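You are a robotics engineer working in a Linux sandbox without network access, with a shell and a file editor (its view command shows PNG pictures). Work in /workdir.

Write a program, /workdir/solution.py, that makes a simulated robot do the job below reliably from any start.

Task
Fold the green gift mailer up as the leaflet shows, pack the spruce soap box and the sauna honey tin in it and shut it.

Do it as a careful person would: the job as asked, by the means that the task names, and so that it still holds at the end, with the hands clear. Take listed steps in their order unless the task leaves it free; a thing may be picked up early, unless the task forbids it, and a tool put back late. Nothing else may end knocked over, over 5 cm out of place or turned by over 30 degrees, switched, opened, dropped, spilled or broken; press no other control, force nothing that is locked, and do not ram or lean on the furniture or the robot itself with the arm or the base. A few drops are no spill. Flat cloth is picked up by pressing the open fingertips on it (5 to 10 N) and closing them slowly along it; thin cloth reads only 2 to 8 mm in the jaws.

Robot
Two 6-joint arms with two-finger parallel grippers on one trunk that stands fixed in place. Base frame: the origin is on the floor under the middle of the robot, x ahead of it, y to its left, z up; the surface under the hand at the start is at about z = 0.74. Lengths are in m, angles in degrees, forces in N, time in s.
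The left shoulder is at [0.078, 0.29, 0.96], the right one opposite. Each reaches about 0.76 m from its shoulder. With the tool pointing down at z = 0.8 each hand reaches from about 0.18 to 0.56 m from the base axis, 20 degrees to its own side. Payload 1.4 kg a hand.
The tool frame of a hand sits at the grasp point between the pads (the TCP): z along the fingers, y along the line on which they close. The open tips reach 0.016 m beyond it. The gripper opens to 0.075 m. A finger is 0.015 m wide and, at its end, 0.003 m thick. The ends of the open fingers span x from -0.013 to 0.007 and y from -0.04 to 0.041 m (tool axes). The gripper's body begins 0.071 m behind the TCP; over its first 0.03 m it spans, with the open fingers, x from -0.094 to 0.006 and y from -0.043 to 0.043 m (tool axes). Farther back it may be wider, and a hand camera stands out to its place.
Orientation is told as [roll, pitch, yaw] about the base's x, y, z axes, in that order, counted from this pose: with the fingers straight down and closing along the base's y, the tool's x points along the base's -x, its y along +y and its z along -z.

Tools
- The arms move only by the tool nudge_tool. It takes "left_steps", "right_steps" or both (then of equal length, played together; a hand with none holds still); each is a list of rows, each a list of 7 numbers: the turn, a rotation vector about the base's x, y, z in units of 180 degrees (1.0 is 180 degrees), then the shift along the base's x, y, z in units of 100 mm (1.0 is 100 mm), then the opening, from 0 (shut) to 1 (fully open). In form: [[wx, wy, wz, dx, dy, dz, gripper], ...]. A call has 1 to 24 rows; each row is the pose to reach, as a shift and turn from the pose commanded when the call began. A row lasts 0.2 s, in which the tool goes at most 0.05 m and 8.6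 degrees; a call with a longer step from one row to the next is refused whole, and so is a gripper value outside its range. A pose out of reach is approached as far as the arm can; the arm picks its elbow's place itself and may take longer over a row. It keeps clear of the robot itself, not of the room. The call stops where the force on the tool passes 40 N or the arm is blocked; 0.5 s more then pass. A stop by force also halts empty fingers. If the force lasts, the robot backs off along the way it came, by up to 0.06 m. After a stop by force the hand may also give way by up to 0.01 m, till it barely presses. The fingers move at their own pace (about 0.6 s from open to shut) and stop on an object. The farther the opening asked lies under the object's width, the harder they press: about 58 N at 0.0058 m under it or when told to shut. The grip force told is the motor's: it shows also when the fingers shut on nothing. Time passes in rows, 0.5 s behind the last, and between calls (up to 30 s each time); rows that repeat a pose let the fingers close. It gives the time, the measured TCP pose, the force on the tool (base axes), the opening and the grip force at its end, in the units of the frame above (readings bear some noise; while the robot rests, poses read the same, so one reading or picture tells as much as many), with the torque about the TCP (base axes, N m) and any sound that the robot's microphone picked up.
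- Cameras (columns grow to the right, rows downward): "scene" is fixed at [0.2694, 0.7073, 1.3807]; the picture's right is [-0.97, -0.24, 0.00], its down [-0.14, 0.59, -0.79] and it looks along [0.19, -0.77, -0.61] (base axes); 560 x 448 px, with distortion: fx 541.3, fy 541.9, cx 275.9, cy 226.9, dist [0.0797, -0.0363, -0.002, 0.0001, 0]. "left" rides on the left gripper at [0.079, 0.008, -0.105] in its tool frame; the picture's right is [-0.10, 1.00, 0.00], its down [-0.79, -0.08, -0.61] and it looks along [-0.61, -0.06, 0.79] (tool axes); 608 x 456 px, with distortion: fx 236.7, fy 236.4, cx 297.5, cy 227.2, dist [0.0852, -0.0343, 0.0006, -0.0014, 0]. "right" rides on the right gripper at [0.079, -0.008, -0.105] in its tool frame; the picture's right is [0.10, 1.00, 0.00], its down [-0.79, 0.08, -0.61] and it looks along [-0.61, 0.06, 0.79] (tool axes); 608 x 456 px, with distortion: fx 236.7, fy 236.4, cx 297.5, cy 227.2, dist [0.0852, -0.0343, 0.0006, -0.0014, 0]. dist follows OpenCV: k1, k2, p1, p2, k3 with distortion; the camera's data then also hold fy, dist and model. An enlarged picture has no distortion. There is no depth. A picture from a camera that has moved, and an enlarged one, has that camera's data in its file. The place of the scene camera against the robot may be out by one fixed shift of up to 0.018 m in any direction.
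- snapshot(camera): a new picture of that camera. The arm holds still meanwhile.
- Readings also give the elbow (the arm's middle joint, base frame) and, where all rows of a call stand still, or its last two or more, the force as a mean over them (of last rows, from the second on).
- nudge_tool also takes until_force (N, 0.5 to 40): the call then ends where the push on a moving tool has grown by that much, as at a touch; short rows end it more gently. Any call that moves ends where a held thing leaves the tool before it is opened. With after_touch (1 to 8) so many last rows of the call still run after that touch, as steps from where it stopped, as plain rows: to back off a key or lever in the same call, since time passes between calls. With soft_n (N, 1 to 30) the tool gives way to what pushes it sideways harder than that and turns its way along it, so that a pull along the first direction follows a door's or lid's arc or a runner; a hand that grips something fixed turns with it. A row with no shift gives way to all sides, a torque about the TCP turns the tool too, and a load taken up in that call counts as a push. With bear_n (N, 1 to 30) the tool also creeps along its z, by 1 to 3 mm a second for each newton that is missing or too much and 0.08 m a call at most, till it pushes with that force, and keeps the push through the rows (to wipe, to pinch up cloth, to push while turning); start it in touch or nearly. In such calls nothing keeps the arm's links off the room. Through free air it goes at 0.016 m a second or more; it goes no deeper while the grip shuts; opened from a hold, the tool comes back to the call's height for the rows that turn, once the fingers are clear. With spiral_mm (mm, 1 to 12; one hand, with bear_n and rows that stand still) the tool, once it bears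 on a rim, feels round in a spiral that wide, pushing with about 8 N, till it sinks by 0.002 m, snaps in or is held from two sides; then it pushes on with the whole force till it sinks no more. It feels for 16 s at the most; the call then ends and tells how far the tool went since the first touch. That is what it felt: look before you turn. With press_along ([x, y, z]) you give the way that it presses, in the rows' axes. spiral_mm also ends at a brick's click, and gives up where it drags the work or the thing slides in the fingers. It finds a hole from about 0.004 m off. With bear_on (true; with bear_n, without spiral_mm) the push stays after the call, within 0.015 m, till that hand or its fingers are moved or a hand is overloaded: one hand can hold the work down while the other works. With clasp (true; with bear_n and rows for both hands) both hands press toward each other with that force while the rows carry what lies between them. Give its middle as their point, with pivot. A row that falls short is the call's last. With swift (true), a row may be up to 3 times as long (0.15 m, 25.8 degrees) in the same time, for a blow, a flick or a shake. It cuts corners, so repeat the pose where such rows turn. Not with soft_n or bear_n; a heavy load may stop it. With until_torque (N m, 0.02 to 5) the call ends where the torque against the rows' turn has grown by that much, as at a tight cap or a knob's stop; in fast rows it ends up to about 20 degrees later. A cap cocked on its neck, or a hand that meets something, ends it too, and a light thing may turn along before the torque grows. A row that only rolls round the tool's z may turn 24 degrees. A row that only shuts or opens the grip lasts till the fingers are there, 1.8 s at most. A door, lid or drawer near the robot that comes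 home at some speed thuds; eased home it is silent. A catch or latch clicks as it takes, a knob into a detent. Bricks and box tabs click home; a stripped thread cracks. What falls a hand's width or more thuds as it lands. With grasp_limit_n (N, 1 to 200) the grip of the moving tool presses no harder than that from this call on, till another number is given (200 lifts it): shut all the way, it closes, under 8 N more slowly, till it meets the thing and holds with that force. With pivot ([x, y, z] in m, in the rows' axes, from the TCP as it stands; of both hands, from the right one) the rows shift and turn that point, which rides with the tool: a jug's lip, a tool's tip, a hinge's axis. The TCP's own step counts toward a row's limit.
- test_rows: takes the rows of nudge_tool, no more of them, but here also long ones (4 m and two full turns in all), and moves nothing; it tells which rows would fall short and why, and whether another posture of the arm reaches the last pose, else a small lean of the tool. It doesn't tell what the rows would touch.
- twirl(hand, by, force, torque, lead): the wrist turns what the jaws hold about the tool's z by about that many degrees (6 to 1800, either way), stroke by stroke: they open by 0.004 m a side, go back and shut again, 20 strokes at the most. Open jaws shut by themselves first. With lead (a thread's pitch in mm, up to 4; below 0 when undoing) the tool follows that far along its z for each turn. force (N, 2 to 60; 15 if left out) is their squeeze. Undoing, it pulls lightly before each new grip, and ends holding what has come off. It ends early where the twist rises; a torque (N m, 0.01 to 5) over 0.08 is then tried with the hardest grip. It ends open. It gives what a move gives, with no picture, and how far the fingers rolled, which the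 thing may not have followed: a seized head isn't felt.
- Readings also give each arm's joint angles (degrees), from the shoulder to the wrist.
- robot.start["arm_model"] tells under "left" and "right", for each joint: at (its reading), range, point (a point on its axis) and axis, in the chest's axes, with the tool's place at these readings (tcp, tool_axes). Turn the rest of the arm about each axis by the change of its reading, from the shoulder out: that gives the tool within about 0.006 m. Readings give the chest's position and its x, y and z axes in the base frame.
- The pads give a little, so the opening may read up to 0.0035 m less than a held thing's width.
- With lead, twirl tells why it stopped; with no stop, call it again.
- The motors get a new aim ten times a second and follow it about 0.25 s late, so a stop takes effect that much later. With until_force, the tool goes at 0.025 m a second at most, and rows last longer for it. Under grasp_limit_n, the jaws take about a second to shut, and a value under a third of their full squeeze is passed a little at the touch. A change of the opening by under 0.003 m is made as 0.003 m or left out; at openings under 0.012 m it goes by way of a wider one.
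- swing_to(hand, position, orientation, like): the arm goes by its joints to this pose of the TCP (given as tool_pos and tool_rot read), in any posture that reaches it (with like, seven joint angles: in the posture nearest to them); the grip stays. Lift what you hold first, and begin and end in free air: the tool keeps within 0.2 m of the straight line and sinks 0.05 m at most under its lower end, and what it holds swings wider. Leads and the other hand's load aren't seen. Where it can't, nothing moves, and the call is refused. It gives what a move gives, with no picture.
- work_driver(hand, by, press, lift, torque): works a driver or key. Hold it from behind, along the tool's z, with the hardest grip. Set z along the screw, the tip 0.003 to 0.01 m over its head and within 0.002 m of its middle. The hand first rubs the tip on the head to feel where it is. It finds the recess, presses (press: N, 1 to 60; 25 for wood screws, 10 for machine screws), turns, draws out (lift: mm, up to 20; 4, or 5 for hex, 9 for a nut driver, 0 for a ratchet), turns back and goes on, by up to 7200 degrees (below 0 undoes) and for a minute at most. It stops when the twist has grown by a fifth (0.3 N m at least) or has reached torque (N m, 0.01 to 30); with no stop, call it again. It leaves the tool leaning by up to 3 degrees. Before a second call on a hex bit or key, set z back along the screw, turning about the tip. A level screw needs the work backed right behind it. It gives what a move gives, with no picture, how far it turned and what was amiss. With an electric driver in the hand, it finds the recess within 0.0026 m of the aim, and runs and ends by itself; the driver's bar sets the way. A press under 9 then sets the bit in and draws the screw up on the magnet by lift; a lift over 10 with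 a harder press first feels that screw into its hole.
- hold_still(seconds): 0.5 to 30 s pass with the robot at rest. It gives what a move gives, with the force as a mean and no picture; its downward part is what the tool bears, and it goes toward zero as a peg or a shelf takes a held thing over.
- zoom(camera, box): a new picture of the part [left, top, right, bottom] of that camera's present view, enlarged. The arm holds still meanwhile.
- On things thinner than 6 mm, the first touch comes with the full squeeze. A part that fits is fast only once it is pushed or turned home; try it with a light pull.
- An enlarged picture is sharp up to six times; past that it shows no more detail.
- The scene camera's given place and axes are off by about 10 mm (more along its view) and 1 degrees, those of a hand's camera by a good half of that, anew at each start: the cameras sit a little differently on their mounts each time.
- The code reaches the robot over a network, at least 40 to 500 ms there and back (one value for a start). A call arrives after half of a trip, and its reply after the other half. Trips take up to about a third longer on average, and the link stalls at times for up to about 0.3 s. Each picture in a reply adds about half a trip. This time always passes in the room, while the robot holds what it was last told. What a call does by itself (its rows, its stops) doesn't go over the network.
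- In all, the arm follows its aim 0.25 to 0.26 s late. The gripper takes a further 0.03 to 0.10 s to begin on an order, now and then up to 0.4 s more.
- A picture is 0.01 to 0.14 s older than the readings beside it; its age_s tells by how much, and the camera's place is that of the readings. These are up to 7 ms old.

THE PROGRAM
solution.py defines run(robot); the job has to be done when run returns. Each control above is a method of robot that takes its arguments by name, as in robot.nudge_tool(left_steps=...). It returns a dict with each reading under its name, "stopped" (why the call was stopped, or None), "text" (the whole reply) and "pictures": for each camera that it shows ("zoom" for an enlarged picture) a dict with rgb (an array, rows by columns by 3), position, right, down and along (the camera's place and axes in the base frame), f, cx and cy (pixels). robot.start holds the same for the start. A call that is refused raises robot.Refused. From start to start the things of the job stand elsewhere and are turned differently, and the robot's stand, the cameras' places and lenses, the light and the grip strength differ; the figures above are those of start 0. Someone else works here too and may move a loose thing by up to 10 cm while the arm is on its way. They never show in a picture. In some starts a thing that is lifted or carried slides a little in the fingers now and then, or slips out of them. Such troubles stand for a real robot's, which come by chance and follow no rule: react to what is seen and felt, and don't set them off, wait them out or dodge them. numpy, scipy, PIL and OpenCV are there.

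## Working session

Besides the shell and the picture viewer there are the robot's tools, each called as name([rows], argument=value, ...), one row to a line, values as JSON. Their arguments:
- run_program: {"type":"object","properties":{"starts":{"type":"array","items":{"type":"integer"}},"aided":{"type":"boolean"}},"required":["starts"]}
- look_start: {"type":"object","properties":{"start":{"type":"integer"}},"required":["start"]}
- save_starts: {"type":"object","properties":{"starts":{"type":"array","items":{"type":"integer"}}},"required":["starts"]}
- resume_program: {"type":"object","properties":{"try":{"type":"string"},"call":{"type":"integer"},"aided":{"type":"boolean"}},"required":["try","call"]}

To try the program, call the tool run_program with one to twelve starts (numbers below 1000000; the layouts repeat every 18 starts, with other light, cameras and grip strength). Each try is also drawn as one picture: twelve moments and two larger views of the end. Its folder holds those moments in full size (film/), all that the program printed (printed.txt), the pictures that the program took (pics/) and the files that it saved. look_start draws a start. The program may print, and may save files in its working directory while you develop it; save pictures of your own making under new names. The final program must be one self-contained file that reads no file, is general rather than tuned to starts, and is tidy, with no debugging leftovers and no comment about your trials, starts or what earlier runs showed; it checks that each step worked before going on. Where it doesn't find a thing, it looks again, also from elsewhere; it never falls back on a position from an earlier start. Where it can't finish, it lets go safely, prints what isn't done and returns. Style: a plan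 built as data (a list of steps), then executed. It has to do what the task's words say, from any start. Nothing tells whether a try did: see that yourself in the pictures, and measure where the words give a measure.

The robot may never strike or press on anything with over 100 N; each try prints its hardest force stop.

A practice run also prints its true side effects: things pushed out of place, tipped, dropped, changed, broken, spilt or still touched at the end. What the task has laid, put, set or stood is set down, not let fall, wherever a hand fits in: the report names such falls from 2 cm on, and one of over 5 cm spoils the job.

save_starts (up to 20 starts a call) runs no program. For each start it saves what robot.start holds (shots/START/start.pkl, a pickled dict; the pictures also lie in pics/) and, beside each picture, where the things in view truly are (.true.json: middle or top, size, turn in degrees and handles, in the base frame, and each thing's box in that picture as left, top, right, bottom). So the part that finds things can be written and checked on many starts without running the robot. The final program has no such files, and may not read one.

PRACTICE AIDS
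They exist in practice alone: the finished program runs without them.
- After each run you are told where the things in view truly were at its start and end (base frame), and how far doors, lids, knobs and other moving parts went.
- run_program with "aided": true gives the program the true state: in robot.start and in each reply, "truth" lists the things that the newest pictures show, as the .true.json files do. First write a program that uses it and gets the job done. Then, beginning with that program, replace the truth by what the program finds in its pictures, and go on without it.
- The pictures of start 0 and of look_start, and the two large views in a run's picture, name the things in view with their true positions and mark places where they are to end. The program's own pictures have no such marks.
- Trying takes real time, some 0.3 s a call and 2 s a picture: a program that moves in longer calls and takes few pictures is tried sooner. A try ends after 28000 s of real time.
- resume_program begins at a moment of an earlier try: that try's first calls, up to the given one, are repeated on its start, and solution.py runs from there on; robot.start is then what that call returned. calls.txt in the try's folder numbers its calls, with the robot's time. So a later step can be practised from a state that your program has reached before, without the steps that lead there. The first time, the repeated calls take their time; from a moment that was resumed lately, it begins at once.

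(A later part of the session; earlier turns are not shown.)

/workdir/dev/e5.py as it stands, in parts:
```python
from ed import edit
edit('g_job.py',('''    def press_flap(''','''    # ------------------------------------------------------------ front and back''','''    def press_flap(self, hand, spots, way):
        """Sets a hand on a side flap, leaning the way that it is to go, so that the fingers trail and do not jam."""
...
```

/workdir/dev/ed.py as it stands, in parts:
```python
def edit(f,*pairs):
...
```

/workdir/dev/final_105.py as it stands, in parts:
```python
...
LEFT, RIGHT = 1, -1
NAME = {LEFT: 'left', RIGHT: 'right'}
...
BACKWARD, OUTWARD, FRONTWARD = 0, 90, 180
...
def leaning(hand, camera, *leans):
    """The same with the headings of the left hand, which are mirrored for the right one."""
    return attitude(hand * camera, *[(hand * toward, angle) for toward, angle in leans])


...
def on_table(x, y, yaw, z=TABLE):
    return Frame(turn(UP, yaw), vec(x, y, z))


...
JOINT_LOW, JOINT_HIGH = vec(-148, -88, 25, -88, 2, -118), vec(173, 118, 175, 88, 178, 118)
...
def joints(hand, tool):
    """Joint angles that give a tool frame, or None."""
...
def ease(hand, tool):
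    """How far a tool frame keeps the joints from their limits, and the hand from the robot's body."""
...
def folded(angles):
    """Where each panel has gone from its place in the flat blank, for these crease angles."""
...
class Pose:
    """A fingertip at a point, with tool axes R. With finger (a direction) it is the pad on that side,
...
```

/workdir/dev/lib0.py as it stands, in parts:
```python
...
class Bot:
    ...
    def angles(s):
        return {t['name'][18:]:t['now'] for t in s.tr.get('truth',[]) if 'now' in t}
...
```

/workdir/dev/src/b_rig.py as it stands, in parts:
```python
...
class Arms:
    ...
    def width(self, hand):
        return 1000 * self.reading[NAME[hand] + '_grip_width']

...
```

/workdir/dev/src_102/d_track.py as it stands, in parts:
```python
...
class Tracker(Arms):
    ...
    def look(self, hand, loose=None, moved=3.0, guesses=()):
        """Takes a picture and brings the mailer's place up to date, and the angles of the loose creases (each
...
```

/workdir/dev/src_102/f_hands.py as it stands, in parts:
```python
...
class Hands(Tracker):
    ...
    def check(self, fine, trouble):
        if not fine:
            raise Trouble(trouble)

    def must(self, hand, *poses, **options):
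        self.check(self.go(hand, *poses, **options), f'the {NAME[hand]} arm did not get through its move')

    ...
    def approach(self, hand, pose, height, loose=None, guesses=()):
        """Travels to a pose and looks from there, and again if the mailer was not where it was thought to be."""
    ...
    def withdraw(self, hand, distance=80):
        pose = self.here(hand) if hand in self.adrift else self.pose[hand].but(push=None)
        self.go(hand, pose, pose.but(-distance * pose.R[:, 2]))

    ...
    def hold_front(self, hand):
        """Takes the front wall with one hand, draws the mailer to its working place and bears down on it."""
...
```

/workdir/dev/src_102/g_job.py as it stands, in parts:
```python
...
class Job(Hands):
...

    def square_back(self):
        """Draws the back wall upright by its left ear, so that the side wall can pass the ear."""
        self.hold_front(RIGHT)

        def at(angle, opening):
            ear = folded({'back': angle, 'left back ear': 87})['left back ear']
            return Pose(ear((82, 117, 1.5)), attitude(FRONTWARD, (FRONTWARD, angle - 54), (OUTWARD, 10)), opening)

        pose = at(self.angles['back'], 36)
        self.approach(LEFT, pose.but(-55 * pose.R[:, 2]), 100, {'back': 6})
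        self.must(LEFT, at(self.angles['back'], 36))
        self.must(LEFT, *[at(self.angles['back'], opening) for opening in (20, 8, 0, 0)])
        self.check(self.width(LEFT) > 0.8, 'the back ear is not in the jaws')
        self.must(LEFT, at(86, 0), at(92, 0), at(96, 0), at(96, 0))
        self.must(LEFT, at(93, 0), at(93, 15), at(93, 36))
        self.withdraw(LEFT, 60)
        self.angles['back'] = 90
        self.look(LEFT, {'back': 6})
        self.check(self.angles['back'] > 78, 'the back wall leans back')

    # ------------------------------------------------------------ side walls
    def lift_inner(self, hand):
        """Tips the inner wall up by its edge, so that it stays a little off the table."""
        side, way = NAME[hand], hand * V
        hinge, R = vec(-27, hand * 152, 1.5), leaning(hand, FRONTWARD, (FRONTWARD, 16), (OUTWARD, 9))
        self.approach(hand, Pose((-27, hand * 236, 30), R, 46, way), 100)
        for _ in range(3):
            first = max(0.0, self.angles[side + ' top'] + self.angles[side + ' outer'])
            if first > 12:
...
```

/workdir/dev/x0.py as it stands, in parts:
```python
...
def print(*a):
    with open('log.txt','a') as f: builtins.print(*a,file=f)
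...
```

```bash
cd /workdir/dev; cat src/d_track.py src/b_rig.py
```

```text
# ---------------------------------------------------------------- knowing where the hands and the mailer are
ARM_DOUBT = vec(1, 1.8, 1.8, 2.5, 2, 4, 0.5, 0.5, 0.8, 0.8, 1.5)     # joint zeros, tool tilt, tool shift
LOOK_DOUBT = vec(1.6, 1.6, 1.3, 0.35, 0.35, 0.3)                     # what these leave unexplained
ARM_PART = {LEFT: slice(0, 11), RIGHT: slice(11, 22)}
MAILER_PART = slice(22, 25)
TIP = vec(0, 0, 16)


def sag(hand, q):
    tool, points, axes = arm_at(hand, q)
    masses = ((0.8, tool((-30, 0, -100)), 6), (0.5, points[4], 4), (1.0, points[2:4].mean(0), 3),
              (1.2, points[1:3].mean(0), 2))
    return SAG * sum(-9.81e-3 * m * np.cross(axes, c - points)[:, 2] * (np.arange(6) < n) for m, c, n in masses)


def nudged(tool, by):
    """A tool frame shifted, and turned about its tip."""
    R = turn(by[3:]) @ tool.R
    return Frame(R, tool(TIP) + by[:3] - R @ TIP)


def true_tool(hand, q, errors, rest):
    """Where the tool is at the joint angles q (with their sag), given the arm's errors."""
    return nudged(arm_at(hand, q + errors[:6])[0] @ Frame(turn(vec(*errors[6:8], 0)), errors[8:]), rest)


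class Tracker(Arms):
    """Arms that learn their own errors, the mailer's place and its creases from the hands' pictures."""

    def __init__(self, robot):
        super().__init__(robot)
        self.state = np.zeros(25)
        self.doubt = np.diag(np.r_[ARM_DOUBT, ARM_DOUBT, 0, 0, 0] ** 2)
        self.rest = {h: np.zeros(6) for h in NAME}
        first = {h: View(robot.start['pictures'][NAME[h]]) for h in NAME}
        self.gain = {h: np.clip(190 / np.percentile(first[h].bright, 90), 1, 3) for h in NAME}
        self.mount = {h: self.read(h).inv @ first[h].camera for h in NAME}
        self.mount_errors = {h: [] for h in NAME}
        self.angles, self.view = dict.fromkeys(PANELS, 0.0), None

    def as_true(self, hand, tool):
        q = joints(hand, tool)
        if q is None:
            return tool
        return true_tool(hand, q + sag(hand, q), self.state[ARM_PART[hand]], self.rest[hand])

    def as_read(self, hand, tool):
        errors = self.state[ARM_PART[hand]]
        q = joints(hand, nudged(tool, -self.rest[hand]) @ Frame(turn(vec(*errors[6:8], 0)), errors[8:]).inv)
        return tool if q is None else arm_at(hand, q - errors[:6] - sag(hand, q))[0]

    def picture(self, hand):
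        """A new view from a hand, with the joint angles at which it was taken."""
        view = View(self.robot.snapshot(camera=NAME[hand])['pictures'][NAME[hand]], self.gain[hand])
        view.hand = hand
        view.q = joints(hand, view.camera @ self.mount[hand].inv)
        if view.q is None:
            raise Trouble(f'the {NAME[hand]} arm is stretched too far to tell where it looks')
        view.q = view.q + sag(hand, view.q)
        if self.width(hand) > 55:
            error = mount_error(view, self.mount[hand], self.width(hand))
            self.mount_errors[hand] += [] if error is None else [error]
        return view

    def eye(self, view, state=None, rest=None):
        """Where the camera of a view truly was."""
        hand, errors = view.hand, self.mount_errors[view.hand]
        mount = remounted(self.mount[hand], np.median(errors, 0)) if errors else self.mount[hand]
        state, rest = self.state if state is None else state, self.rest[hand] if rest is None else rest
        return true_tool(hand, view.q, state[ARM_PART[hand]], rest) @ mount

    def fit(self, view, place, angles, loose, moved):
        """Fits the mailer's rim in a view, beginning at a place and crease angles. loose tells how unsure
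        the angles are and moved how unsure the place is. Gives the share of the rim that fits, and the result."""
        prior = np.r_[self.state[:22], place, np.zeros(6), [angles.get(name, 0.0) for name in loose]]
        doubt = np.diag(np.r_[np.zeros(22), moved, moved, moved / 2, LOOK_DOUBT, list(loose.values())] ** 2)
        doubt[:25, :25] += self.doubt
        root = np.linalg.inv(np.linalg.cholesky(doubt))

        def unpack(x):
            return self.eye(view, x, x[25:31]).inv @ on_table(*x[MAILER_PART]), {**angles, **dict(zip(loose, x[31:]))}

        used = np.r_[ARM_PART[view.hand], 22:len(prior)]
        x, information = prior.copy(), root.T @ root
        for reach in (28, 20, 14, 9, 6, 4, 3):
            seen, now = unpack(x)
            points, owners, pixels, normals, tried = match_rim(view, seen, now, reach)
            if len(points) < 25:
                return 0.0, None
            shape = placed(points, owners, now)

            def misses(seen, shape):
                return np.sum((view.project(seen(shape)) - pixels) * normals, 1)

            base, slopes = misses(seen, shape), np.zeros((len(points), len(x)))
            for k in used:
                other, bent = unpack(x + 0.05 * (np.arange(len(x)) == k))
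                slopes[:, k] = (misses(other, placed(points, owners, bent) if k > 30 else shape) - base) / 0.05
            change = np.zeros(len(x))
            for _ in range(6):
                weights = 1 / (1 + ((base + slopes @ change) / (reach / 4)) ** 2) / max(1.5, reach / 2) ** 2
                information = root.T @ root + slopes.T @ (slopes * weights[:, None])
                change = np.linalg.solve(information, root.T @ root @ (prior - x) - slopes.T @ (weights * base))
            x += change
        share = np.sum(np.abs(base + slopes @ change) < 1.5) / max(tried, 40)
        return share, (x, np.linalg.inv(information), unpack(x)[1])

    def accept(self, view, result):
        x, doubt, self.angles = result
        self.state, self.doubt, self.rest[view.hand] = x[:25], doubt[:25, :25], x[25:31]
        self.work = on_table(*x[MAILER_PART])

    def search(self, view, seeds, angles):
        """The place at which the mailer covers the green of a view best."""
        eye, shape = self.eye(view).inv, outlines(angles)

        def climb(place, steps):
            best = view.cover(eye @ on_table(*place), shape)
            for step in steps:
                for _ in range(6):
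                    tries = [place + way * step * vec(1, 1, 0.4) for way in np.vstack([np.eye(3), -np.eye(3)])]
                    scores = [view.cover(eye @ on_table(*p), shape) for p in tries]
                    if max(scores) <= best:
                        break
                    best, place = max(scores), tries[int(np.argmax(scores))]
            return best, tuple(place)

        rough = sorted((climb(np.asarray(seed, float), (40, 20)) for seed in seeds), reverse=True)
        return np.array(max(climb(np.array(place), (10, 5, 2.5)) for _, place in rough[:3])[1])

    def look(self, hand, loose=None, moved=3.0, guesses=()):
        """Takes a picture and brings the mailer's place up to date, and the angles of the loose creases (each
        with how unsure it is), beginning at the guess that suits the picture best. Tells whether it was found."""
        self.view = view = self.picture(hand)
        place, loose = self.state[MAILER_PART], loose or {}
        angles = max(({**self.angles, **guess} for guess in [*guesses, {}]),
                     key=lambda angles: view.cover(self.eye(view).inv @ self.work, outlines(angles)))
        share, result = self.fit(view, place, angles, loose, moved) if moved < 50 else (0.0, None)
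        if share < 0.7:
            turns = range(-30, 31, 30) if moved < 150 else range(-180, 180, 30)
            seeds = [place + (dx, dy, a) for dx, dy in ((0, 0), (70, 0), (-70, 0), (0, 70), (0, -70)) for a in turns]
            again = self.fit(view, self.search(view, seeds, angles), angles, loose, 25.0)
            share, result = again if again[0] > max(share + 0.1, 0.65) else (share, result)
        elif np.abs((result[0][MAILER_PART] - place) * (1, 1, 2)).max() > 3 * max(moved, 2):
            again = self.fit(view, result[0][MAILER_PART], angles, loose, 25.0)
            share, result = again if again[0] > share - 0.03 else (share, result)
        if share > 0.5:
            self.accept(view, result)
        return share > 0.5

    def stands_out(self, name, *others):
        """Whether the last picture shows green beyond the mailer, where a flap would be at one of these angles."""
        seen = self.eye(self.view).inv @ self.work
        beyond = cv2.dilate(silhouette(self.view, seen, self.angles), np.ones((13, 13))) == 0
        patches = [self.view.greenness[beyond & (silhouette(self.view, seen, {**self.angles, name: angle}) > 0)]
                   for angle in others]
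        return any(len(patch) > 100 and np.mean(patch > 0.13) > 0.7 for patch in patches)

    def shift_work(self, frame):
        """Takes note that the hands are moving the mailer to a place."""
        self.work, self.state[MAILER_PART] = frame, (*frame.t[:2], frame.yaw)
        self.doubt[MAILER_PART, MAILER_PART] += np.diag([10.0, 10, 5]) ** 2


# ---------------------------------------------------------------- moving
class Trouble(Exception):
    """A step did not go as it should."""


class Pose:
    """A fingertip at a point, with tool axes R. With finger (a direction) it is the pad on that side,
    else the middle between the pads; push is the force that it is to bring to bear."""

    def __init__(self, point, R, opening=0.0, finger=None, push=None, corner=0.0):
        self.point, self.R, self.opening, self.finger = np.asarray(point, float), R, opening, finger
        self.push, self.corner = push, corner

    def but(self, shift=(0, 0, 0), **changes):
        other = Pose(self.point + shift, self.R, self.opening, self.finger, self.push, self.corner)
        other.__dict__.update(changes)
        return other

    def moved(self, frame):
        return self.but(point=frame(self.point), R=frame.R @ self.R)

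    @property
    def tip(self):
        side = 0 if self.finger is None else np.sign(self.R[:, 1] @ self.finger)
        return vec(self.corner, side * self.opening / 2, 16)

    @property
    def tool(self):
        return Frame(self.R, self.point - self.R @ self.tip)


class Arms:
    """Moves the hands through poses that are given in the axes of self.work."""

    def __init__(self, robot):
        self.robot, self.reading = robot, robot.start
        self.work = Frame()
        self.aim = {h: self.read(h) for h in NAME}
        self.opening = {h: min(75.0, self.width(h)) for h in NAME}
        self.pose, self.adrift, self.clicks = {}, set(), 0
        self.lead = {h: np.zeros(6) for h in NAME}

    def read(self, hand):
        R = Rotation.from_euler('xyz', self.reading[NAME[hand] + '_tool_rot'], degrees=True).as_matrix()
        return Frame(R @ np.diag([-1.0, 1, -1]), 1000 * np.array(self.reading[NAME[hand] + '_tool_pos']))

    def width(self, hand):
        return 1000 * self.reading[NAME[hand] + '_grip_width']

    def grip(self, hand):
        return self.reading[NAME[hand] + '_grip_force']

    def force(self, hand):
        return self.work.R.T @ self.reading[NAME[hand] + '_ft_force']

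    def as_read(self, hand, tool):
        return tool

    def as_true(self, hand, tool):
        return tool

    def tool(self, hand):
        """Where the tool is, in the work's axes."""
        return self.work.inv @ self.as_true(hand, self.read(hand))

    def tip(self, hand):
        return self.tool(hand)(self.pose[hand].tip)

    def miss(self, hand):
        """How far the fingertip is from its point; under load it gives way by more than the readings show."""
        tip = self.pose[hand].tip
        lag = self.work.R.T @ (self.aim[hand](tip) - self.read(hand)(tip))
        return self.pose[hand].point - self.tip(hand) + 0.4 * lag

    def command(self, hand, pose, before):
        """What to ask of the arm, coming from the command before, so that it gets to a pose."""
        tool = self.as_read(hand, self.work @ pose.tool)
        if pose.push is not None:
            tool = loaded(hand, tool, tool(pose.tip), self.work.R @ pose.push)
        tool = within_reach(hand, tool, pose.tip)
        q, q_before = joints(hand, tool), joints(hand, before)
        if q is None or q_before is None:
            return tool
        self.lead[hand] = np.clip(2 * self.lead[hand] + q - q_before, -DRAG, DRAG)
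        return arm_at(hand, q + self.lead[hand])[0]

    def move(self, paths, step=40.0, swing=8.0, carrying=False, **options):
        """Plays {hand: poses} together; tells whether they were played to their end. Card that slides out
        of the jaws stops a call too: unless the hand is carrying, the rest is then played on."""
        count = max(map(len, paths.values()))
        goals = {}
        for hand, poses in paths.items():
            goals[hand], before = [], self.aim[hand]
            for pose in poses:
                before = self.command(hand, pose, before)
                goals[hand].append((before, pose.opening))
            goals[hand] += goals[hand][-1:] * (count - len(poses))
            self.pose[hand] = poses[-1]
        held = {hand: [(self.aim[hand], self.opening[hand])] * count for hand in NAME}
        done = stops = 0
        while done < count:
            rows = self.rows({hand: path[done:] for hand, path in goals.items()}, step, swing)[:24]
            if self.play(rows, options):
                done += sum(ends for _, ends in rows)
                continue
            stops += 1
            slid = re.search(r'row (\d+).*held thing', self.reading['stopped'] or '')
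            if carrying or not slid or stops > 4:
                return False
            done += sum(ends for _, ends in rows[:int(slid[1]) - 1])
            goals = {**held, **goals}
        return True

    def rows(self, goals, step, swing):
        """Short rows from the present commands through goals, each with whether it ends at one."""
        rows, now = [], {hand: (self.aim[hand], self.opening[hand]) for hand in goals}
        for goal in (dict(zip(goals, at_once)) for at_once in zip(*goals.values())):
            legs = {h: (goal[h][0].t - now[h][0].t, turn_of(goal[h][0].R @ now[h][0].R.T)) for h in goal}
            count = max(1, *(int(np.ceil(max(np.linalg.norm(d) / step, np.linalg.norm(w) / swing)))
                             for d, w in legs.values()))
            for k in np.arange(1, count + 1) / count:
                rows.append(({h: (Frame(turn(w, k) @ now[h][0].R, now[h][0].t + k * d),
                                  now[h][1] + k * (goal[h][1] - now[h][1])) for h, (d, w) in legs.items()}, k == 1))
            now = goal
        return rows

    def play(self, rows, options):
        steps = {NAME[h] + '_steps': [[*map(float, turn_of(row[h][0].R @ self.aim[h].R.T) / 180),
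                                       *map(float, (row[h][0].t - self.aim[h].t) / 100),
                                       float(np.clip(row[h][1] / 75, 0, 1))] for row, _ in rows]
                 for h in rows[0][0]}
        self.reading = self.robot.nudge_tool(**steps, **options)
        for hand, (tool, opening) in rows[-1][0].items():
            self.aim[hand], self.opening[hand] = tool, opening
        self.clicks += str(self.reading.get('heard')).count('click')
        short = any('reach' in key for key in self.reading)
        for hand in NAME if self.reading['stopped'] else rows[0][0] if short else ():
            self.aim[hand] = self.read(hand)
            self.adrift.add(hand)
        return not (self.reading['stopped'] or short)

    def go(self, hand, *poses, **options):
        return self.move({hand: list(poses)}, **options)

    def here(self, hand):
        tool = self.work.inv @ self.as_true(hand, self.aim[hand])
        return Pose(tool(vec(0, 0, 16)), tool.R, self.opening[hand])

    def travel(self, hand, pose, height):
        """Up to a height, across, and down to a pose."""
        way = [p.but(UP * max(0, height - p.point[2]), push=None) for p in (self.here(hand), pose)]
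        if hand in self.adrift and self.go(hand, *way):
            q = joints(hand, self.read(hand))
            if q is not None:
                self.aim[hand] = arm_at(hand, q + self.lead[hand])[0]
            self.adrift.discard(hand)
            way = []
        return self.go(hand, *way, pose)
```

```bash
cd /workdir/dev; sed -n 1,150p src/a_geo.py | grep -n -A14 -E "^def (ease|within_reach|attitude|leaning|joints)\(|^(LIMITS|RANGES|OUTWARD)" | cut -d- -f2- | head -120; sed -n 130,150p ../runs/105_start89/calls.txt | awk '{printf "%s:%s:%s  ", $1,$2,substr($4,1,4)} END{print ""}'
```

```text
48:def attitude(camera, *leans):
    """Tool axes: fingers down and the camera toward a heading, then leant by (heading, angle) pairs."""
    x = heading(camera)
    R = np.column_stack([x, np.cross(-UP, x), -UP])
    for toward, angle in leans:
        R = turn(heading(toward + 90), angle) @ R
    return R


57:def leaning(hand, camera, *leans):
    """The same with the headings of the left hand, which are mirrored for the right one."""
    return attitude(hand * camera, *[(hand * toward, angle) for toward, angle in leans])


class Frame:
    """A rigid placement."""

    def __init__(self, R=np.eye(3), t=np.zeros(3)):
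        self.R, self.t = np.asarray(R, float), np.asarray(t, float)

    def __call__(self, p):
        return np.asarray(p, float) @ self.R.T + self.t

    def __matmul__(self, other):
-
98:def joints(hand, tool):
    """Joint angles that give a tool frame, or None."""
    x, _, z = tool.R.T
    w = tool.t - TOOL * z - TOOL_SIDE * x - SHOULDER[hand]
    swing = np.degrees(np.arctan2(w[1], w[0]))
    out, across = heading(swing), heading(swing + 90)
    pitch = np.degrees(np.arctan2(z @ out, z[2])) % 360
    r, h = np.hypot(w[0], w[1]) - 20 - WRIST * sin(pitch), w[2] - WRIST * cos(pitch)
    c = (r * r + h * h - UPPER_ARM ** 2 - FOREARM ** 2) / (2 * UPPER_ARM * FOREARM)
    if abs(c) > 1:
        return None
    bend = np.degrees(np.arccos(c))
    q2 = np.degrees(np.arctan2(r, h) - np.arctan2(FOREARM * sin(bend), UPPER_ARM + FOREARM * c))
    x0 = out * cos(pitch) - UP * sin(pitch)
    roll = np.degrees(np.arctan2(x @ np.cross(z, x0), x @ x0))
-
136:def ease(hand, tool):
    """How far a tool frame keeps the joints from their limits, and the hand from the robot's body."""
    q = joints(hand, tool)
    corners = tool(HAND_CORNERS)
    stand = np.linalg.norm(np.maximum(corners[:, ::2] - (134, 844), 0), axis=1).min() - 36
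    shoulder = np.linalg.norm((corners - SHOULDER[hand])[:, :2], axis=1).min() - 45
    return -99.0 if q is None else min((q - JOINT_LOW).min(), (JOINT_HIGH - q).min(), min(stand, shoulder) / 1.5)


145:def within_reach(hand, tool, tip):
    """A tool frame, leant about its tip toward the shoulder where the wrist would not bend so far."""
    toward = np.cross(UP, unit((SHOULDER[hand] - tool.t) * (1, 1, 0)))
    for _ in range(30):
        q = joints(hand, tool)
        if q is not None and q[3] < JOINT_HIGH[3]:
130:177.7:nudg  131:177.7:snap  132:178.6:nudg  133:181.3:nudg  134:182.3:nudg  135:183.5:nudg  136:183.6:snap  137:187.3:nudg  138:187.3:snap  139:188.6:nudg  140:191.6:nudg  141:193.3:nudg  142:194.9:nudg  143:196.1:nudg  144:196.2:snap  145:199.5:nudg  146:200.5:nudg  147:201.5:nudg  148:204.2:nudg  149:204.3:snap  150:205.2:nudg  
```

```bash
cd /workdir/dev; cat > t_sq.py <<'E'
from final_105 import *
np.set_printoptions(precision=0,suppress=True)
print(JOINT_LOW,JOINT_HIGH)
for y in (-105,-160,-195,-215):
  for hand in (LEFT,RIGHT):
    o=[]
    for a in (70,86,96):
        n=NAME[hand]+' back ear'
        ear=folded({'back':a,n:87})[n]
        p=Pose(ear((82,117*hand,1.5)),leaning(hand,FRONTWARD,(FRONTWARD,a-54),(OUTWARD,10)))
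        T=on_table(405,y,-13)@p.tool
        o+=[round(ease(hand,T)),joints(hand,T)]
    print(y,NAME[hand],*o)
E
python3 t_sq.py
```

```text
[-148.  -88.   25.  -88.    2. -118.] [173. 118. 175.  88. 178. 118.]
-105 left 45 [37. 54. 70. 38. 88. 25.] 73 [40. 42. 98.  7. 96. 28.] 64 [ 42.  39. 111. -11. 103.  29.]
-105 right 57 [ 12.  26. 118.  17.  88.  27.] 37 [ 17.  19. 138.  -9.  98.  31.] 27 [ 21.  19. 148. -27. 106.  32.]
-160 left 25 [41. 64. 50. 47. 89. 30.] 60 [45. 49. 85. 14. 99. 32.] 72 [ 48.  45.  98.  -4. 106.  33.]
-160 right 55 [  3.  25. 120.  17.  85.  18.] 34 [  7.  17. 141. -11.  92.  22.] 23 [ 10.  17. 152. -31.  98.  24.]
-195 left 0 [44. 76. 25. 60. 90. 33.] 49 [ 48.  54.  74.  20. 100.  35.] 64 [ 50.  50.  89.   1. 108.  35.]
-195 right 55 [ -3.  25. 120.  17.  83.  13.] 34 [ -0.  17. 141. -11.  88.  16.] 22 [  2.  17. 153. -32.  93.  18.]
-215 left -99 None 42 [ 49.  58.  67.  23. 101.  36.] 58 [ 52.  53.  83.   5. 109.  36.]
-215 right 56 [ -6.  25. 119.  18.  82.   9.] 34 [ -4.  17. 141. -11.  86.  13.] 22 [ -3.  17. 153. -33.  90.  14.]
```

resume_program(try="105_start89", call=144, aided=true)

```text
start 89: the program ran to its end; ended at 197 s after 2 calls; force stops 0; side effects: gift box front is still touched; picture: runs/109_start89/film.png
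truly, at the start (base frame, m): green gift mailer middle [0.384, -0.171, 0.741], turned -88.0 degrees; spruce soap box middle [0.391, 0.143, 0.753], turned -112.0 degrees; green gift mailer inside top [0.388, -0.171, 0.743], turned -88.0 degrees; sauna honey tin middle [0.474, 0.103, 0.753], turned -122.0 degrees; green gift mailer front wall middle [0.3, -0.174, 0.741], turned to 0.0 degrees (shut 90.0, open 0.0); green gift mailer right front ear middle [0.304, -0.283, 0.741], turned to -0.0 degrees (shut 90.0, open 0.0); green gift mailer right outer wall middle [0.388, -0.29, 0.741], turned to -0.0 degrees (shut 90.0, open 0.0); small order tray middle [0.431, 0.124, 0.745], turned -116.0 degrees; green gift mailer left inner wall middle [0.377, 0.015, 0.741], turned to 0.0 degrees (shut 90.0, open 0.0); green gift mailer right wall top middle [0.389, -0.324, 0.741], turned to 0.0 degrees (shut 90.0, open 0.0); green gift mailer back wall middle [0.468, -0.168, 0.741], turned to -0.0 degrees (shut 90.0, open 0.0); green gift mailer left wall top middle [0.378, -0.018, 0.741], turned to 0.0 degrees (shut 90.0, open 0.0); green gift mailer left front ear middle [0.297, -0.065, 0.741], turned to -0.0 degrees (shut 90.0, open 0.0); green gift mailer right back ear middle [0.471, -0.277, 0.741], turned to 0.0 degrees (shut 90.0, open 0.0); green gift mailer right inner wall middle [0.39, -0.357, 0.741], turned to 0.0 degrees (shut 90.0, open 0.0); green gift mailer left outer wall middle [0.379, -0.052, 0.741], turned to -0.0 degrees (shut 90.0, open 0.0)
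truly, at the end (base frame, m): green gift mailer middle [0.417, -0.19, 0.742], turned -103.0 degrees; sauna honey tin middle [0.474, 0.103, 0.753], turned -122.0 degrees; green gift mailer right front ear middle [0.367, -0.268, 0.771], turned to 84.9 degrees (shut 90.0, open 0.0); green gift mailer front wall middle [0.364, -0.178, 0.772], turned to 87.8 degrees (shut 90.0, open 0.0); green gift mailer left front ear middle [0.406, -0.099, 0.772], turned to 87.0 degrees (shut 90.0, open 0.0); green gift mailer left back ear middle [0.473, -0.113, 0.775], turned to 83.1 degrees (shut 90.0, open 0.0); green gift mailer left outer wall middle [0.444, -0.074, 0.742], turned to 0.7 degrees (shut 90.0, open 0.0); green gift mailer right outer wall middle [0.391, -0.306, 0.742], turned to 0.7 degrees (shut 90.0, open 0.0); green gift mailer right back ear middle [0.434, -0.284, 0.775], turned to 82.0 degrees (shut 90.0, open 0.0); green gift mailer left lid wing middle [0.509, -0.109, 0.854], turned to -1.4 degrees (shut 90.0, open 0.0); green gift mailer left wall top middle [0.451, -0.041, 0.742], turned to -0.2 degrees (shut 90.0, open 0.0); green gift mailer right wall top middle [0.384, -0.339, 0.742], turned to -0.2 degrees (shut 90.0, open 0.0); green gift mailer back wall middle [0.477, -0.204, 0.771], turned to 77.3 degrees (shut 90.0, open 0.0); green gift mailer left inner wall middle [0.458, -0.009, 0.743], turned to 0.2 degrees (shut 90.0, open 0.0); green gift mailer lid middle [0.487, -0.206, 0.853], turned to 8.5 degrees (shut 90.0, open 0.0); green gift mailer right inner wall middle [0.376, -0.372, 0.743], turned to 0.2 degrees (shut 90.0, open 0.0)
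truly, parts that move: green gift mailer front wall turns from 90 (shut) to 0 (open) degrees: 0 at the start, 0 to 153.2 on the way, 87.8 at the end; green gift mailer right front ear turns from 90 (shut) to 0 (open) degrees: -0 at the start, -37.4 to 165.8 on the way, 84.9 at the end; green gift mailer right outer wall turns from 90 (shut) to 0 (open) degrees: -0 at the start, -0 to 2.4 on the way, 0.7 at the end; green gift mailer left inner wall turns from 90 (shut) to 0 (open) degrees: 0 at the start, 0 to 0.3 on the way, 0.2 at the end; green gift mailer right wall top turns from 90 (shut) to 0 (open) degrees: 0 at the start, -0.3 to 0.7 on the way, -0.2 at the end; green gift mailer back wall turns from 90 (shut) to 0 (open) degrees: -0 at the start, -0 to 158.9 on the way, 77.3 at the end; green gift mailer left wall top turns from 90 (shut) to 0 (open) degrees: 0 at the start, -0.3 to 0 on the way, -0.2 at the end; green gift mailer left front ear turns from 90 (shut) to 0 (open) degrees: -0 at the start, -37.4 to 168.8 on the way, 87 at the end
{'left_tool_pos': [0.4017, -0.1126, 0.8348], 'left_tool_rot': [-15.7, -40.3, -5.0], 'left_ft_force': [2.4, -2.7, -1.1], 'left_ft_torque': [-0.08, -0.02, -0.02], 'left_grip_width': 0.036, 'left_grip_force': 0.1} None
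[('', None, [0.417, -0.19, 0.742]), ('front wall', 87.8, [0.364, -0.178, 0.772]), ('left front ear', 87.0, [0.406, -0.099, 0.772]), ('left back ear', 83.1, [0.473, -0.113, 0.775]), ('left outer wall', 0.7, [0.444, -0.074, 0.742]), ('left lid wing', -1.4, [0.509, -0.109, 0.854]), ('left wall top', -0.2, [0.451, -0.041, 0.742]), ('back wall', 77.3, [0.477, -0.204, 0.771]), ('left inner wall', 0.2, [0.458, -0.009, 0.743])]
[('', None, [0.417, -0.19, 0.742]), ('front wall', 87.8, [0.364, -0.178, 0.772]), ('left front ear', 87.0, [0.406, -0.099, 0.772]), ('left back ear', 83.1, [0.473, -0.113, 0.775]), ('left outer wall', 0.7, [0.444, -0.074, 0.742]), ('left lid wing', -1.4, [0.509, -0.109, 0.854]), ('left wall top', -0.2, [0.451, -0.041, 0.742]), ('back wall', 77.3, [0.477, -0.204, 0.771]), ('left inner wall', 0.2, [0.458, -0.009, 0.743])]
```

```bash
cd /workdir/dev; cp -r src src_105; cat > e.py <<'E'
from ed import edit
edit('g_job.py',("    def square_back(self):","    # ------------------------------------------------------------ side walls",'''    def ear_grip(self, hand, angle, opening=0):
        """The pose in which a hand takes the back ear on its side, with the back wall at an angle."""
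        name, R = NAME[hand] + ' back ear', leaning(hand, FRONTWARD, (FRONTWARD, angle - 54), (OUTWARD, 10))
        return Pose(folded({'back': angle, name: 87})[name]((82, 117 * hand, 1.5)), R, opening)

    def square_back(self):
        """Draws the back wall upright by an ear, so that the side walls can pass over the ears.
        The left hand does it, unless that arm would be stretched."""
        hand = LEFT if ease(LEFT, self.bench @ self.ear_grip(LEFT, 70).tool) > 30 else RIGHT
        for last in (96, 99, 102):
            self.hold_front(-hand)
            pose = self.ear_grip(hand, self.angles['back'], 36)
            self.approach(hand, pose.but(-55 * pose.R[:, 2]), 100, {'back': 6})
            self.must(hand, self.ear_grip(hand, self.angles['back'], 36))
            self.must(hand, *[self.ear_grip(hand, self.angles['back'], opening) for opening in (20, 8, 0, 0)])
            self.check(self.width(hand) > 0.8, 'the back ear is not in the jaws')
            self.must(hand, *[self.ear_grip(hand, angle) for angle in (86, 92, last, last)])
            self.must(hand, *[self.ear_grip(hand, 93, opening) for opening in (0, 15, 36)])
            self.withdraw(hand, 60)
            self.angles['back'] = 86
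            self.look(hand, {'back': 8})
            if self.angles['back'] > 81:
                break
        self.check(self.angles['back'] > 79, 'the back wall leans back')

'''))
E
cat ed.py; python3 e.py; diff <(cat src_105/g_job.py) src/g_job.py | tail -12; sh go.sh "LAST=13"
```

```text
def edit(f,*pairs):
    s=open('/workdir/dev/src/'+f).read()
    for p in pairs:
        if len(p)==2:
            assert s.count(p[0])==1,(s.count(p[0]),p[0]); s=s.replace(*p)
        else:
            i=s.index(p[0]); j=s.index(p[1],i) if p[1] else len(s); s=s[:i]+p[2]+s[j:]
    open('/workdir/dev/src/'+f,'w').write(s)
>             self.approach(hand, pose.but(-55 * pose.R[:, 2]), 100, {'back': 6})
>             self.must(hand, self.ear_grip(hand, self.angles['back'], 36))
>             self.must(hand, *[self.ear_grip(hand, self.angles['back'], opening) for opening in (20, 8, 0, 0)])
>             self.check(self.width(hand) > 0.8, 'the back ear is not in the jaws')
>             self.must(hand, *[self.ear_grip(hand, angle) for angle in (86, 92, last, last)])
>             self.must(hand, *[self.ear_grip(hand, 93, opening) for opening in (0, 15, 36)])
>             self.withdraw(hand, 60)
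>             self.angles['back'] = 86
>             self.look(hand, {'back': 8})
>             if self.angles['back'] > 81:
>                 break
>         self.check(self.angles['back'] > 79, 'the back wall leans back')
```

run_program(starts=[89,71,73,81], aided=true)

```text
start 89: the program ran to its end; ended at 276 s after 237 calls; force stops 0; side effects: gift box front is still touched; picture: runs/110_start89/film.png
truly, at the start (base frame, m): green gift mailer middle [0.384, -0.171, 0.741], turned -88.0 degrees; spruce soap box middle [0.391, 0.143, 0.753], turned -112.0 degrees; green gift mailer inside top [0.388, -0.171, 0.743], turned -88.0 degrees; sauna honey tin middle [0.474, 0.103, 0.753], turned -122.0 degrees; green gift mailer front wall middle [0.3, -0.174, 0.741], turned to 0.0 degrees (shut 90.0, open 0.0); green gift mailer right front ear middle [0.304, -0.283, 0.741], turned to -0.0 degrees (shut 90.0, open 0.0); green gift mailer right outer wall middle [0.388, -0.29, 0.741], turned to -0.0 degrees (shut 90.0, open 0.0); small order tray middle [0.431, 0.124, 0.745], turned -116.0 degrees; green gift mailer left inner wall middle [0.377, 0.015, 0.741], turned to 0.0 degrees (shut 90.0, open 0.0); green gift mailer right wall top middle [0.389, -0.324, 0.741], turned to 0.0 degrees (shut 90.0, open 0.0); green gift mailer back wall middle [0.468, -0.168, 0.741], turned to -0.0 degrees (shut 90.0, open 0.0); green gift mailer left wall top middle [0.378, -0.018, 0.741], turned to 0.0 degrees (shut 90.0, open 0.0); green gift mailer left front ear middle [0.297, -0.065, 0.741], turned to -0.0 degrees (shut 90.0, open 0.0); green gift mailer right back ear middle [0.471, -0.277, 0.741], turned to 0.0 degrees (shut 90.0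, open 0.0); green gift mailer right inner wall middle [0.39, -0.357, 0.741], turned to 0.0 degrees (shut 90.0, open 0.0); green gift mailer left outer wall middle [0.379, -0.052, 0.741], turned to -0.0 degrees (shut 90.0, open 0.0)
truly, at the end (base frame, m): green gift mailer middle [0.409, -0.213, 0.742], turned -103.0 degrees; spruce soap box middle [0.391, 0.143, 0.753], turned -112.0 degrees; sauna honey tin middle [0.474, 0.103, 0.753], turned -122.0 degrees; green gift mailer front wall middle [0.355, -0.2, 0.772], turned to 88.6 degrees (shut 90.0, open 0.0); green gift mailer right front ear middle [0.359, -0.29, 0.771], turned to 86.0 degrees (shut 90.0, open 0.0); green gift mailer left wall top middle [0.428, -0.13, 0.803], turned to 86.6 degrees (shut 90.0, open 0.0); green gift mailer left front ear middle [0.398, -0.123, 0.771], turned to 89.5 degrees (shut 90.0, open 0.0); green gift mailer left inner wall middle [0.427, -0.133, 0.773], turned to 93.2 degrees (shut 90.0, open 0.0); green gift mailer left outer wall middle [0.429, -0.127, 0.772], turned to 89.6 degrees (shut 90.0, open 0.0); green gift mailer left back ear middle [0.458, -0.137, 0.771], turned to 89.5 degrees (shut 90.0, open 0.0); green gift mailer right back ear middle [0.419, -0.306, 0.771], turned to 81.5 degrees (shut 90.0, open 0.0); green gift mailer right outer wall middle [0.382, -0.329, 0.742], turned to 0.8 degrees (shut 90.0, open 0.0); green gift mailer left lid wing middle [0.488, -0.129, 0.855], turned to 1.2 degrees (shut 90.0, open 0.0); green gift mailer back wall middle [0.462, -0.225, 0.772], turned to 88.0 degrees (shut 90.0, open 0.0); green gift mailer right wall top middle [0.374, -0.362, 0.742], turned to -0.2 degrees (shut 90.0, open 0.0); green gift mailer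 lid middle [0.465, -0.226, 0.855], turned to -0.6 degrees (shut 90.0, open 0.0)
truly, parts that move: green gift mailer front wall turns from 90 (shut) to 0 (open) degrees: 0 at the start, 0 to 152.6 on the way, 88.6 at the end; green gift mailer right front ear turns from 90 (shut) to 0 (open) degrees: -0 at the start, -34.9 to 167.8 on the way, 86 at the end; green gift mailer right outer wall turns from 90 (shut) to 0 (open) degrees: -0 at the start, -0 to 2.4 on the way, 0.8 at the end; green gift mailer left inner wall turns from 90 (shut) to 0 (open) degrees: 0 at the start, 0 to 112.1 on the way, 93.2 at the end; green gift mailer right wall top turns from 90 (shut) to 0 (open) degrees: 0 at the start, -0.2 to 0.2 on the way, -0.2 at the end; green gift mailer back wall turns from 90 (shut) to 0 (open) degrees: -0 at the start, -0 to 161.9 on the way, 88 at the end; green gift mailer left wall top turns from 90 (shut) to 0 (open) degrees: 0 at the start, -0.2 to 99.1 on the way, 86.6 at the end; green gift mailer left front ear turns from 90 (shut) to 0 (open) degrees: -0 at the start, -34.9 to 163.9 on the way, 89.5 at the end

start 71: the program ran to its end; ended at 327 s after 247 calls; force stops 0; side effects: gift box front is still touched; picture: runs/110_start71/film.png
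truly, at the start (base frame, m): green gift mailer middle [0.384, -0.171, 0.741], turned -88.0 degrees; spruce soap box middle [0.391, 0.143, 0.753], turned -112.0 degrees; green gift mailer inside top [0.388, -0.171, 0.743], turned -88.0 degrees; sauna honey tin middle [0.474, 0.103, 0.753], turned -122.0 degrees; green gift mailer right outer wall middle [0.388, -0.29, 0.741], turned to -0.0 degrees (shut 90.0, open 0.0); green gift mailer right front ear middle [0.304, -0.283, 0.741], turned to -0.0 degrees (shut 90.0, open 0.0); green gift mailer right wall top middle [0.389, -0.324, 0.741], turned to 0.0 degrees (shut 90.0, open 0.0); green gift mailer front wall middle [0.3, -0.174, 0.741], turned to 0.0 degrees (shut 90.0, open 0.0); small order tray middle [0.431, 0.124, 0.745], turned -116.0 degrees; green gift mailer right back ear middle [0.471, -0.277, 0.741], turned to 0.0 degrees (shut 90.0, open 0.0); green gift mailer left inner wall middle [0.377, 0.015, 0.741], turned to 0.0 degrees (shut 90.0, open 0.0); green gift mailer back wall middle [0.468, -0.168, 0.741], turned to -0.0 degrees (shut 90.0, open 0.0); green gift mailer right inner wall middle [0.39, -0.357, 0.741], turned to 0.0 degrees (shut 90.0, open 0.0); green gift mailer left wall top middle [0.378, -0.018, 0.741], turned to 0.0 degrees (shut 90.0, open 0.0); green gift mailer left outer wall middle [0.379, -0.052, 0.741], turned to -0.0 degrees (shut 90.0, open 0.0); green gift mailer left front ear middle [0.297, -0.065, 0.741], turned to -0.0 degrees (shut 90.0, open 0.0)
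truly, at the end (base frame, m): green gift mailer middle [0.409, -0.218, 0.742], turned -104.0 degrees; spruce soap box middle [0.391, 0.143, 0.753], turned -112.0 degrees; green gift mailer inside top [0.412, -0.219, 0.743], turned -104.0 degrees; sauna honey tin middle [0.474, 0.103, 0.753], turned -122.0 degrees; green gift mailer front wall middle [0.356, -0.204, 0.772], turned to 88.9 degrees (shut 90.0, open 0.0); green gift mailer right front ear middle [0.358, -0.295, 0.771], turned to 84.9 degrees (shut 90.0, open 0.0); green gift mailer left wall top middle [0.429, -0.135, 0.803], turned to 87.2 degrees (shut 90.0, open 0.0); green gift mailer left front ear middle [0.399, -0.128, 0.771], turned to 89.5 degrees (shut 90.0, open 0.0); green gift mailer left inner wall middle [0.428, -0.139, 0.773], turned to 92.2 degrees (shut 90.0, open 0.0); green gift mailer left outer wall middle [0.43, -0.132, 0.772], turned to 89.5 degrees (shut 90.0, open 0.0); green gift mailer left back ear middle [0.459, -0.142, 0.771], turned to 89.5 degrees (shut 90.0, open 0.0); green gift mailer right back ear middle [0.418, -0.309, 0.771], turned to 87.0 degrees (shut 90.0, open 0.0); green gift mailer left lid wing middle [0.489, -0.135, 0.855], turned to 1.1 degrees (shut 90.0, open 0.0); green gift mailer right outer wall middle [0.38, -0.333, 0.742], turned to 0.1 degrees (shut 90.0, open 0.0); green gift mailer back wall middle [0.462, -0.231, 0.772], turned to 88.0 degrees (shut 90.0, open 0.0); green gift mailer lid middle [0.465, -0.232, 0.855], turned to -0.7 degrees (shut 90.0, open 0.0)
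truly, parts that move: green gift mailer right outer wall turns from 90 (shut) to 0 (open) degrees: -0 at the start, -0 to 2.2 on the way, 0.1 at the end; green gift mailer right front ear turns from 90 (shut) to 0 (open) degrees: -0 at the start, -34.3 to 165 on the way, 84.9 at the end; green gift mailer right wall top turns from 90 (shut) to 0 (open) degrees: 0 at the start, -0.3 to 0.2 on the way, -0.1 at the end; green gift mailer front wall turns from 90 (shut) to 0 (open) degrees: 0 at the start, 0 to 151.8 on the way, 88.9 at the end; green gift mailer right back ear turns from 90 (shut) to 0 (open) degrees: 0 at the start, -70.3 to 170.5 on the way, 87 at the end; green gift mailer left inner wall turns from 90 (shut) to 0 (open) degrees: 0 at the start, 0 to 112.6 on the way, 92.2 at the end; green gift mailer back wall turns from 90 (shut) to 0 (open) degrees: -0 at the start, -0 to 161.9 on the way, 88 at the end; green gift mailer right inner wall turns from 90 (shut) to 0 (open) degrees: 0 at the start, -0.1 to 0.3 on the way, 0.1 at the end

start 73: the program ran to its end; ended at 296 s after 264 calls; force stops 0; side effects: gift box front is still touched; picture: runs/110_start73/film.png
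truly, at the start (base frame, m): green gift mailer middle [0.377, -0.184, 0.741], turned -67.0 degrees; spruce soap box middle [0.517, 0.134, 0.753], turned 101.0 degrees; green gift mailer inside top [0.381, -0.182, 0.743], turned -67.0 degrees; sauna honey tin middle [0.425, 0.122, 0.753], turned 91.0 degrees; green gift mailer front wall middle [0.3, -0.217, 0.741], turned to 0.0 degrees (shut 90.0, open 0.0); green gift mailer right front ear middle [0.343, -0.316, 0.741], turned to -0.0 degrees (shut 90.0, open 0.0); green gift mailer left front ear middle [0.258, -0.116, 0.741], turned to -0.0 degrees (shut 90.0, open 0.0); green gift mailer right outer wall middle [0.423, -0.294, 0.741], turned to -0.0 degrees (shut 90.0, open 0.0); green gift mailer back wall middle [0.455, -0.151, 0.741], turned to -0.0 degrees (shut 90.0, open 0.0); green gift mailer left outer wall middle [0.331, -0.074, 0.741], turned to -0.0 degrees (shut 90.0, open 0.0); green gift mailer right wall top middle [0.436, -0.325, 0.741], turned to 0.0 degrees (shut 90.0, open 0.0); green gift mailer left wall top middle [0.318, -0.043, 0.741], turned to 0.0 degrees (shut 90.0, open 0.0); green gift mailer right back ear middle [0.496, -0.252, 0.741], turned to 0.0 degrees (shut 90.0, open 0.0); green gift mailer left back ear middle [0.412, -0.052, 0.741], turned to 0.0 degrees (shut 90.0, open 0.0); green gift mailer right inner wall middle [0.449, -0.356, 0.741], turned to 0.0 degrees (shut 90.0, open 0.0); green gift mailer left inner wall middle [0.305, -0.012, 0.741], turned to 0.0 degrees (shut 90.0, open 0.0)
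truly, at the end (base frame, m): green gift mailer middle [0.409, -0.203, 0.742], turned -101.0 degrees; spruce soap box middle [0.517, 0.134, 0.753], turned 101.0 degrees; green gift mailer inside top [0.412, -0.204, 0.743], turned -101.0 degrees; sauna honey tin middle [0.425, 0.123, 0.753], turned 91.0 degrees; green gift mailer front wall middle [0.355, -0.193, 0.772], turned to 89.5 degrees (shut 90.0, open 0.0); green gift mailer right front ear middle [0.361, -0.283, 0.771], turned to 84.4 degrees (shut 90.0, open 0.0); green gift mailer left wall top middle [0.425, -0.12, 0.803], turned to 84.5 degrees (shut 90.0, open 0.0); green gift mailer left front ear middle [0.395, -0.114, 0.771], turned to 89.5 degrees (shut 90.0, open 0.0); green gift mailer left inner wall middle [0.425, -0.123, 0.773], turned to 95.4 degrees (shut 90.0, open 0.0); green gift mailer left outer wall middle [0.426, -0.116, 0.772], turned to 89.6 degrees (shut 90.0, open 0.0); green gift mailer left lid wing middle [0.485, -0.117, 0.855], turned to -1.1 degrees (shut 90.0, open 0.0); green gift mailer right back ear middle [0.422, -0.295, 0.771], turned to 85.0 degrees (shut 90.0, open 0.0); green gift mailer left back ear middle [0.456, -0.126, 0.771], turned to 89.5 degrees (shut 90.0, open 0.0); green gift mailer right outer wall middle [0.385, -0.32, 0.742], turned to 0.3 degrees (shut 90.0, open 0.0); green gift mailer back wall middle [0.463, -0.214, 0.772], turned to 88.0 degrees (shut 90.0, open 0.0); green gift mailer lid middle [0.465, -0.215, 0.855], turned to 0.3 degrees (shut 90.0, open 0.0)
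truly, parts that move: green gift mailer front wall turns from 90 (shut) to 0 (open) degrees: 0 at the start, 0 to 157.5 on the way, 89.5 at the end; green gift mailer right front ear turns from 90 (shut) to 0 (open) degrees: -0 at the start, -51.9 to 164.6 on the way, 84.4 at the end; green gift mailer left front ear turns from 90 (shut) to 0 (open) degrees: -0 at the start, -51.9 to 164.4 on the way, 89.5 at the end; green gift mailer right outer wall turns from 90 (shut) to 0 (open) degrees: -0 at the start, -0 to 2.4 on the way, 0.3 at the end; green gift mailer back wall turns from 90 (shut) to 0 (open) degrees: -0 at the start, -0 to 162.3 on the way, 88 at the end; green gift mailer left outer wall turns from 90 (shut) to 0 (open) degrees: -0 at the start, -0.1 to 90.5 on the way, 89.6 at the end; green gift mailer right wall top turns from 90 (shut) to 0 (open) degrees: 0 at the start, -0.2 to 0.2 on the way, -0.2 at the end; green gift mailer left wall top turns from 90 (shut) to 0 (open) degrees: 0 at the start, -0.3 to 96.7 on the way, 84.5 at the end

start 81: the program ran to its end; ended at 355 s after 285 calls; force stops 0; side effects: gift box front is still touched; picture: runs/110_start81/film.png
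truly, at the start (base frame, m): green gift mailer middle [0.376, -0.231, 0.741], turned -76.0 degrees; spruce soap box middle [0.473, 0.122, 0.753], turned -99.0 degrees; green gift mailer inside top [0.38, -0.23, 0.743], turned -76.0 degrees; sauna honey tin middle [0.563, 0.101, 0.753], turned -109.0 degrees; water jug middle [0.535, 0.62, 0.912], turned -70.0 degrees; green gift mailer left front ear middle [0.269, -0.145, 0.741], turned to -0.0 degrees (shut 90.0, open 0.0); green gift mailer left outer wall middle [0.348, -0.115, 0.741], turned to -0.0 degrees (shut 90.0, open 0.0); green gift mailer front wall middle [0.294, -0.251, 0.741], turned to 0.0 degrees (shut 90.0, open 0.0); green gift mailer left wall top middle [0.34, -0.082, 0.741], turned to 0.0 degrees (shut 90.0, open 0.0); green gift mailer left inner wall middle [0.332, -0.05, 0.741], turned to 0.0 degrees (shut 90.0, open 0.0); green gift mailer left back ear middle [0.431, -0.106, 0.741], turned to 0.0 degrees (shut 90.0, open 0.0); green gift mailer back wall middle [0.458, -0.211, 0.741], turned to -0.0 degrees (shut 90.0, open 0.0); green gift mailer right front ear middle [0.321, -0.356, 0.741], turned to -0.0 degrees (shut 90.0, open 0.0); green gift mailer right outer wall middle [0.404, -0.346, 0.741], turned to -0.0 degrees (shut 90.0, open 0.0); green gift mailer left lid wing middle [0.515, -0.095, 0.741], turned to 0.0 degrees (shut 90.0, open 0.0); green gift mailer right back ear middle [0.482, -0.317, 0.741], turned to 0.0 degrees (shut 90.0, open 0.0)
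truly, at the end (base frame, m): green gift mailer middle [0.407, -0.192, 0.742], turned -102.0 degrees; spruce soap box middle [0.473, 0.122, 0.753], turned -99.0 degrees; sauna honey tin middle [0.563, 0.101, 0.753], turned -109.0 degrees; green gift mailer front wall middle [0.353, -0.181, 0.772], turned to 88.6 degrees (shut 90.0, open 0.0); green gift mailer right front ear middle [0.359, -0.271, 0.771], turned to 84.9 degrees (shut 90.0, open 0.0); green gift mailer left wall top middle [0.424, -0.109, 0.803], turned to 79.7 degrees (shut 90.0, open 0.0); green gift mailer left front ear middle [0.394, -0.102, 0.771], turned to 89.5 degrees (shut 90.0, open 0.0); green gift mailer left inner wall middle [0.423, -0.112, 0.774], turned to 99.5 degrees (shut 90.0, open 0.0); green gift mailer left outer wall middle [0.425, -0.105, 0.772], turned to 89.6 degrees (shut 90.0, open 0.0); green gift mailer left lid wing middle [0.484, -0.106, 0.855], turned to -1.2 degrees (shut 90.0, open 0.0); green gift mailer right back ear middle [0.42, -0.284, 0.771], turned to 83.7 degrees (shut 90.0, open 0.0); green gift mailer left back ear middle [0.455, -0.115, 0.771], turned to 89.5 degrees (shut 90.0, open 0.0); green gift mailer right outer wall middle [0.383, -0.309, 0.742], turned to 0.8 degrees (shut 90.0, open 0.0); green gift mailer back wall middle [0.461, -0.203, 0.772], turned to 88.0 degrees (shut 90.0, open 0.0); green gift mailer lid middle [0.464, -0.204, 0.855], turned to 0.2 degrees (shut 90.0, open 0.0); green gift mailer right wall top middle [0.376, -0.342, 0.742], turned to -0.2 degrees (shut 90.0, open 0.0)
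truly, parts that move: green gift mailer left front ear turns from 90 (shut) to 0 (open) degrees: -0 at the start, -58.5 to 165.7 on the way, 89.5 at the end; green gift mailer left outer wall turns from 90 (shut) to 0 (open) degrees: -0 at the start, -0.1 to 90.6 on the way, 89.6 at the end; green gift mailer front wall turns from 90 (shut) to 0 (open) degrees: 0 at the start, 0 to 159.6 on the way, 88.6 at the end; green gift mailer left wall top turns from 90 (shut) to 0 (open) degrees: 0 at the start, -0.3 to 93.5 on the way, 79.7 at the end; green gift mailer left inner wall turns from 90 (shut) to 0 (open) degrees: 0 at the start, 0 to 112 on the way, 99.5 at the end; green gift mailer left back ear turns from 90 (shut) to 0 (open) degrees: 0 at the start, -54.9 to 163.5 on the way, 89.5 at the end; green gift mailer back wall turns from 90 (shut) to 0 (open) degrees: -0 at the start, -0 to 157.8 on the way, 88 at the end; green gift mailer right front ear turns from 90 (shut) to 0 (open) degrees: -0 at the start, -58.5 to 164.5 on the way, 84.9 at the end
```

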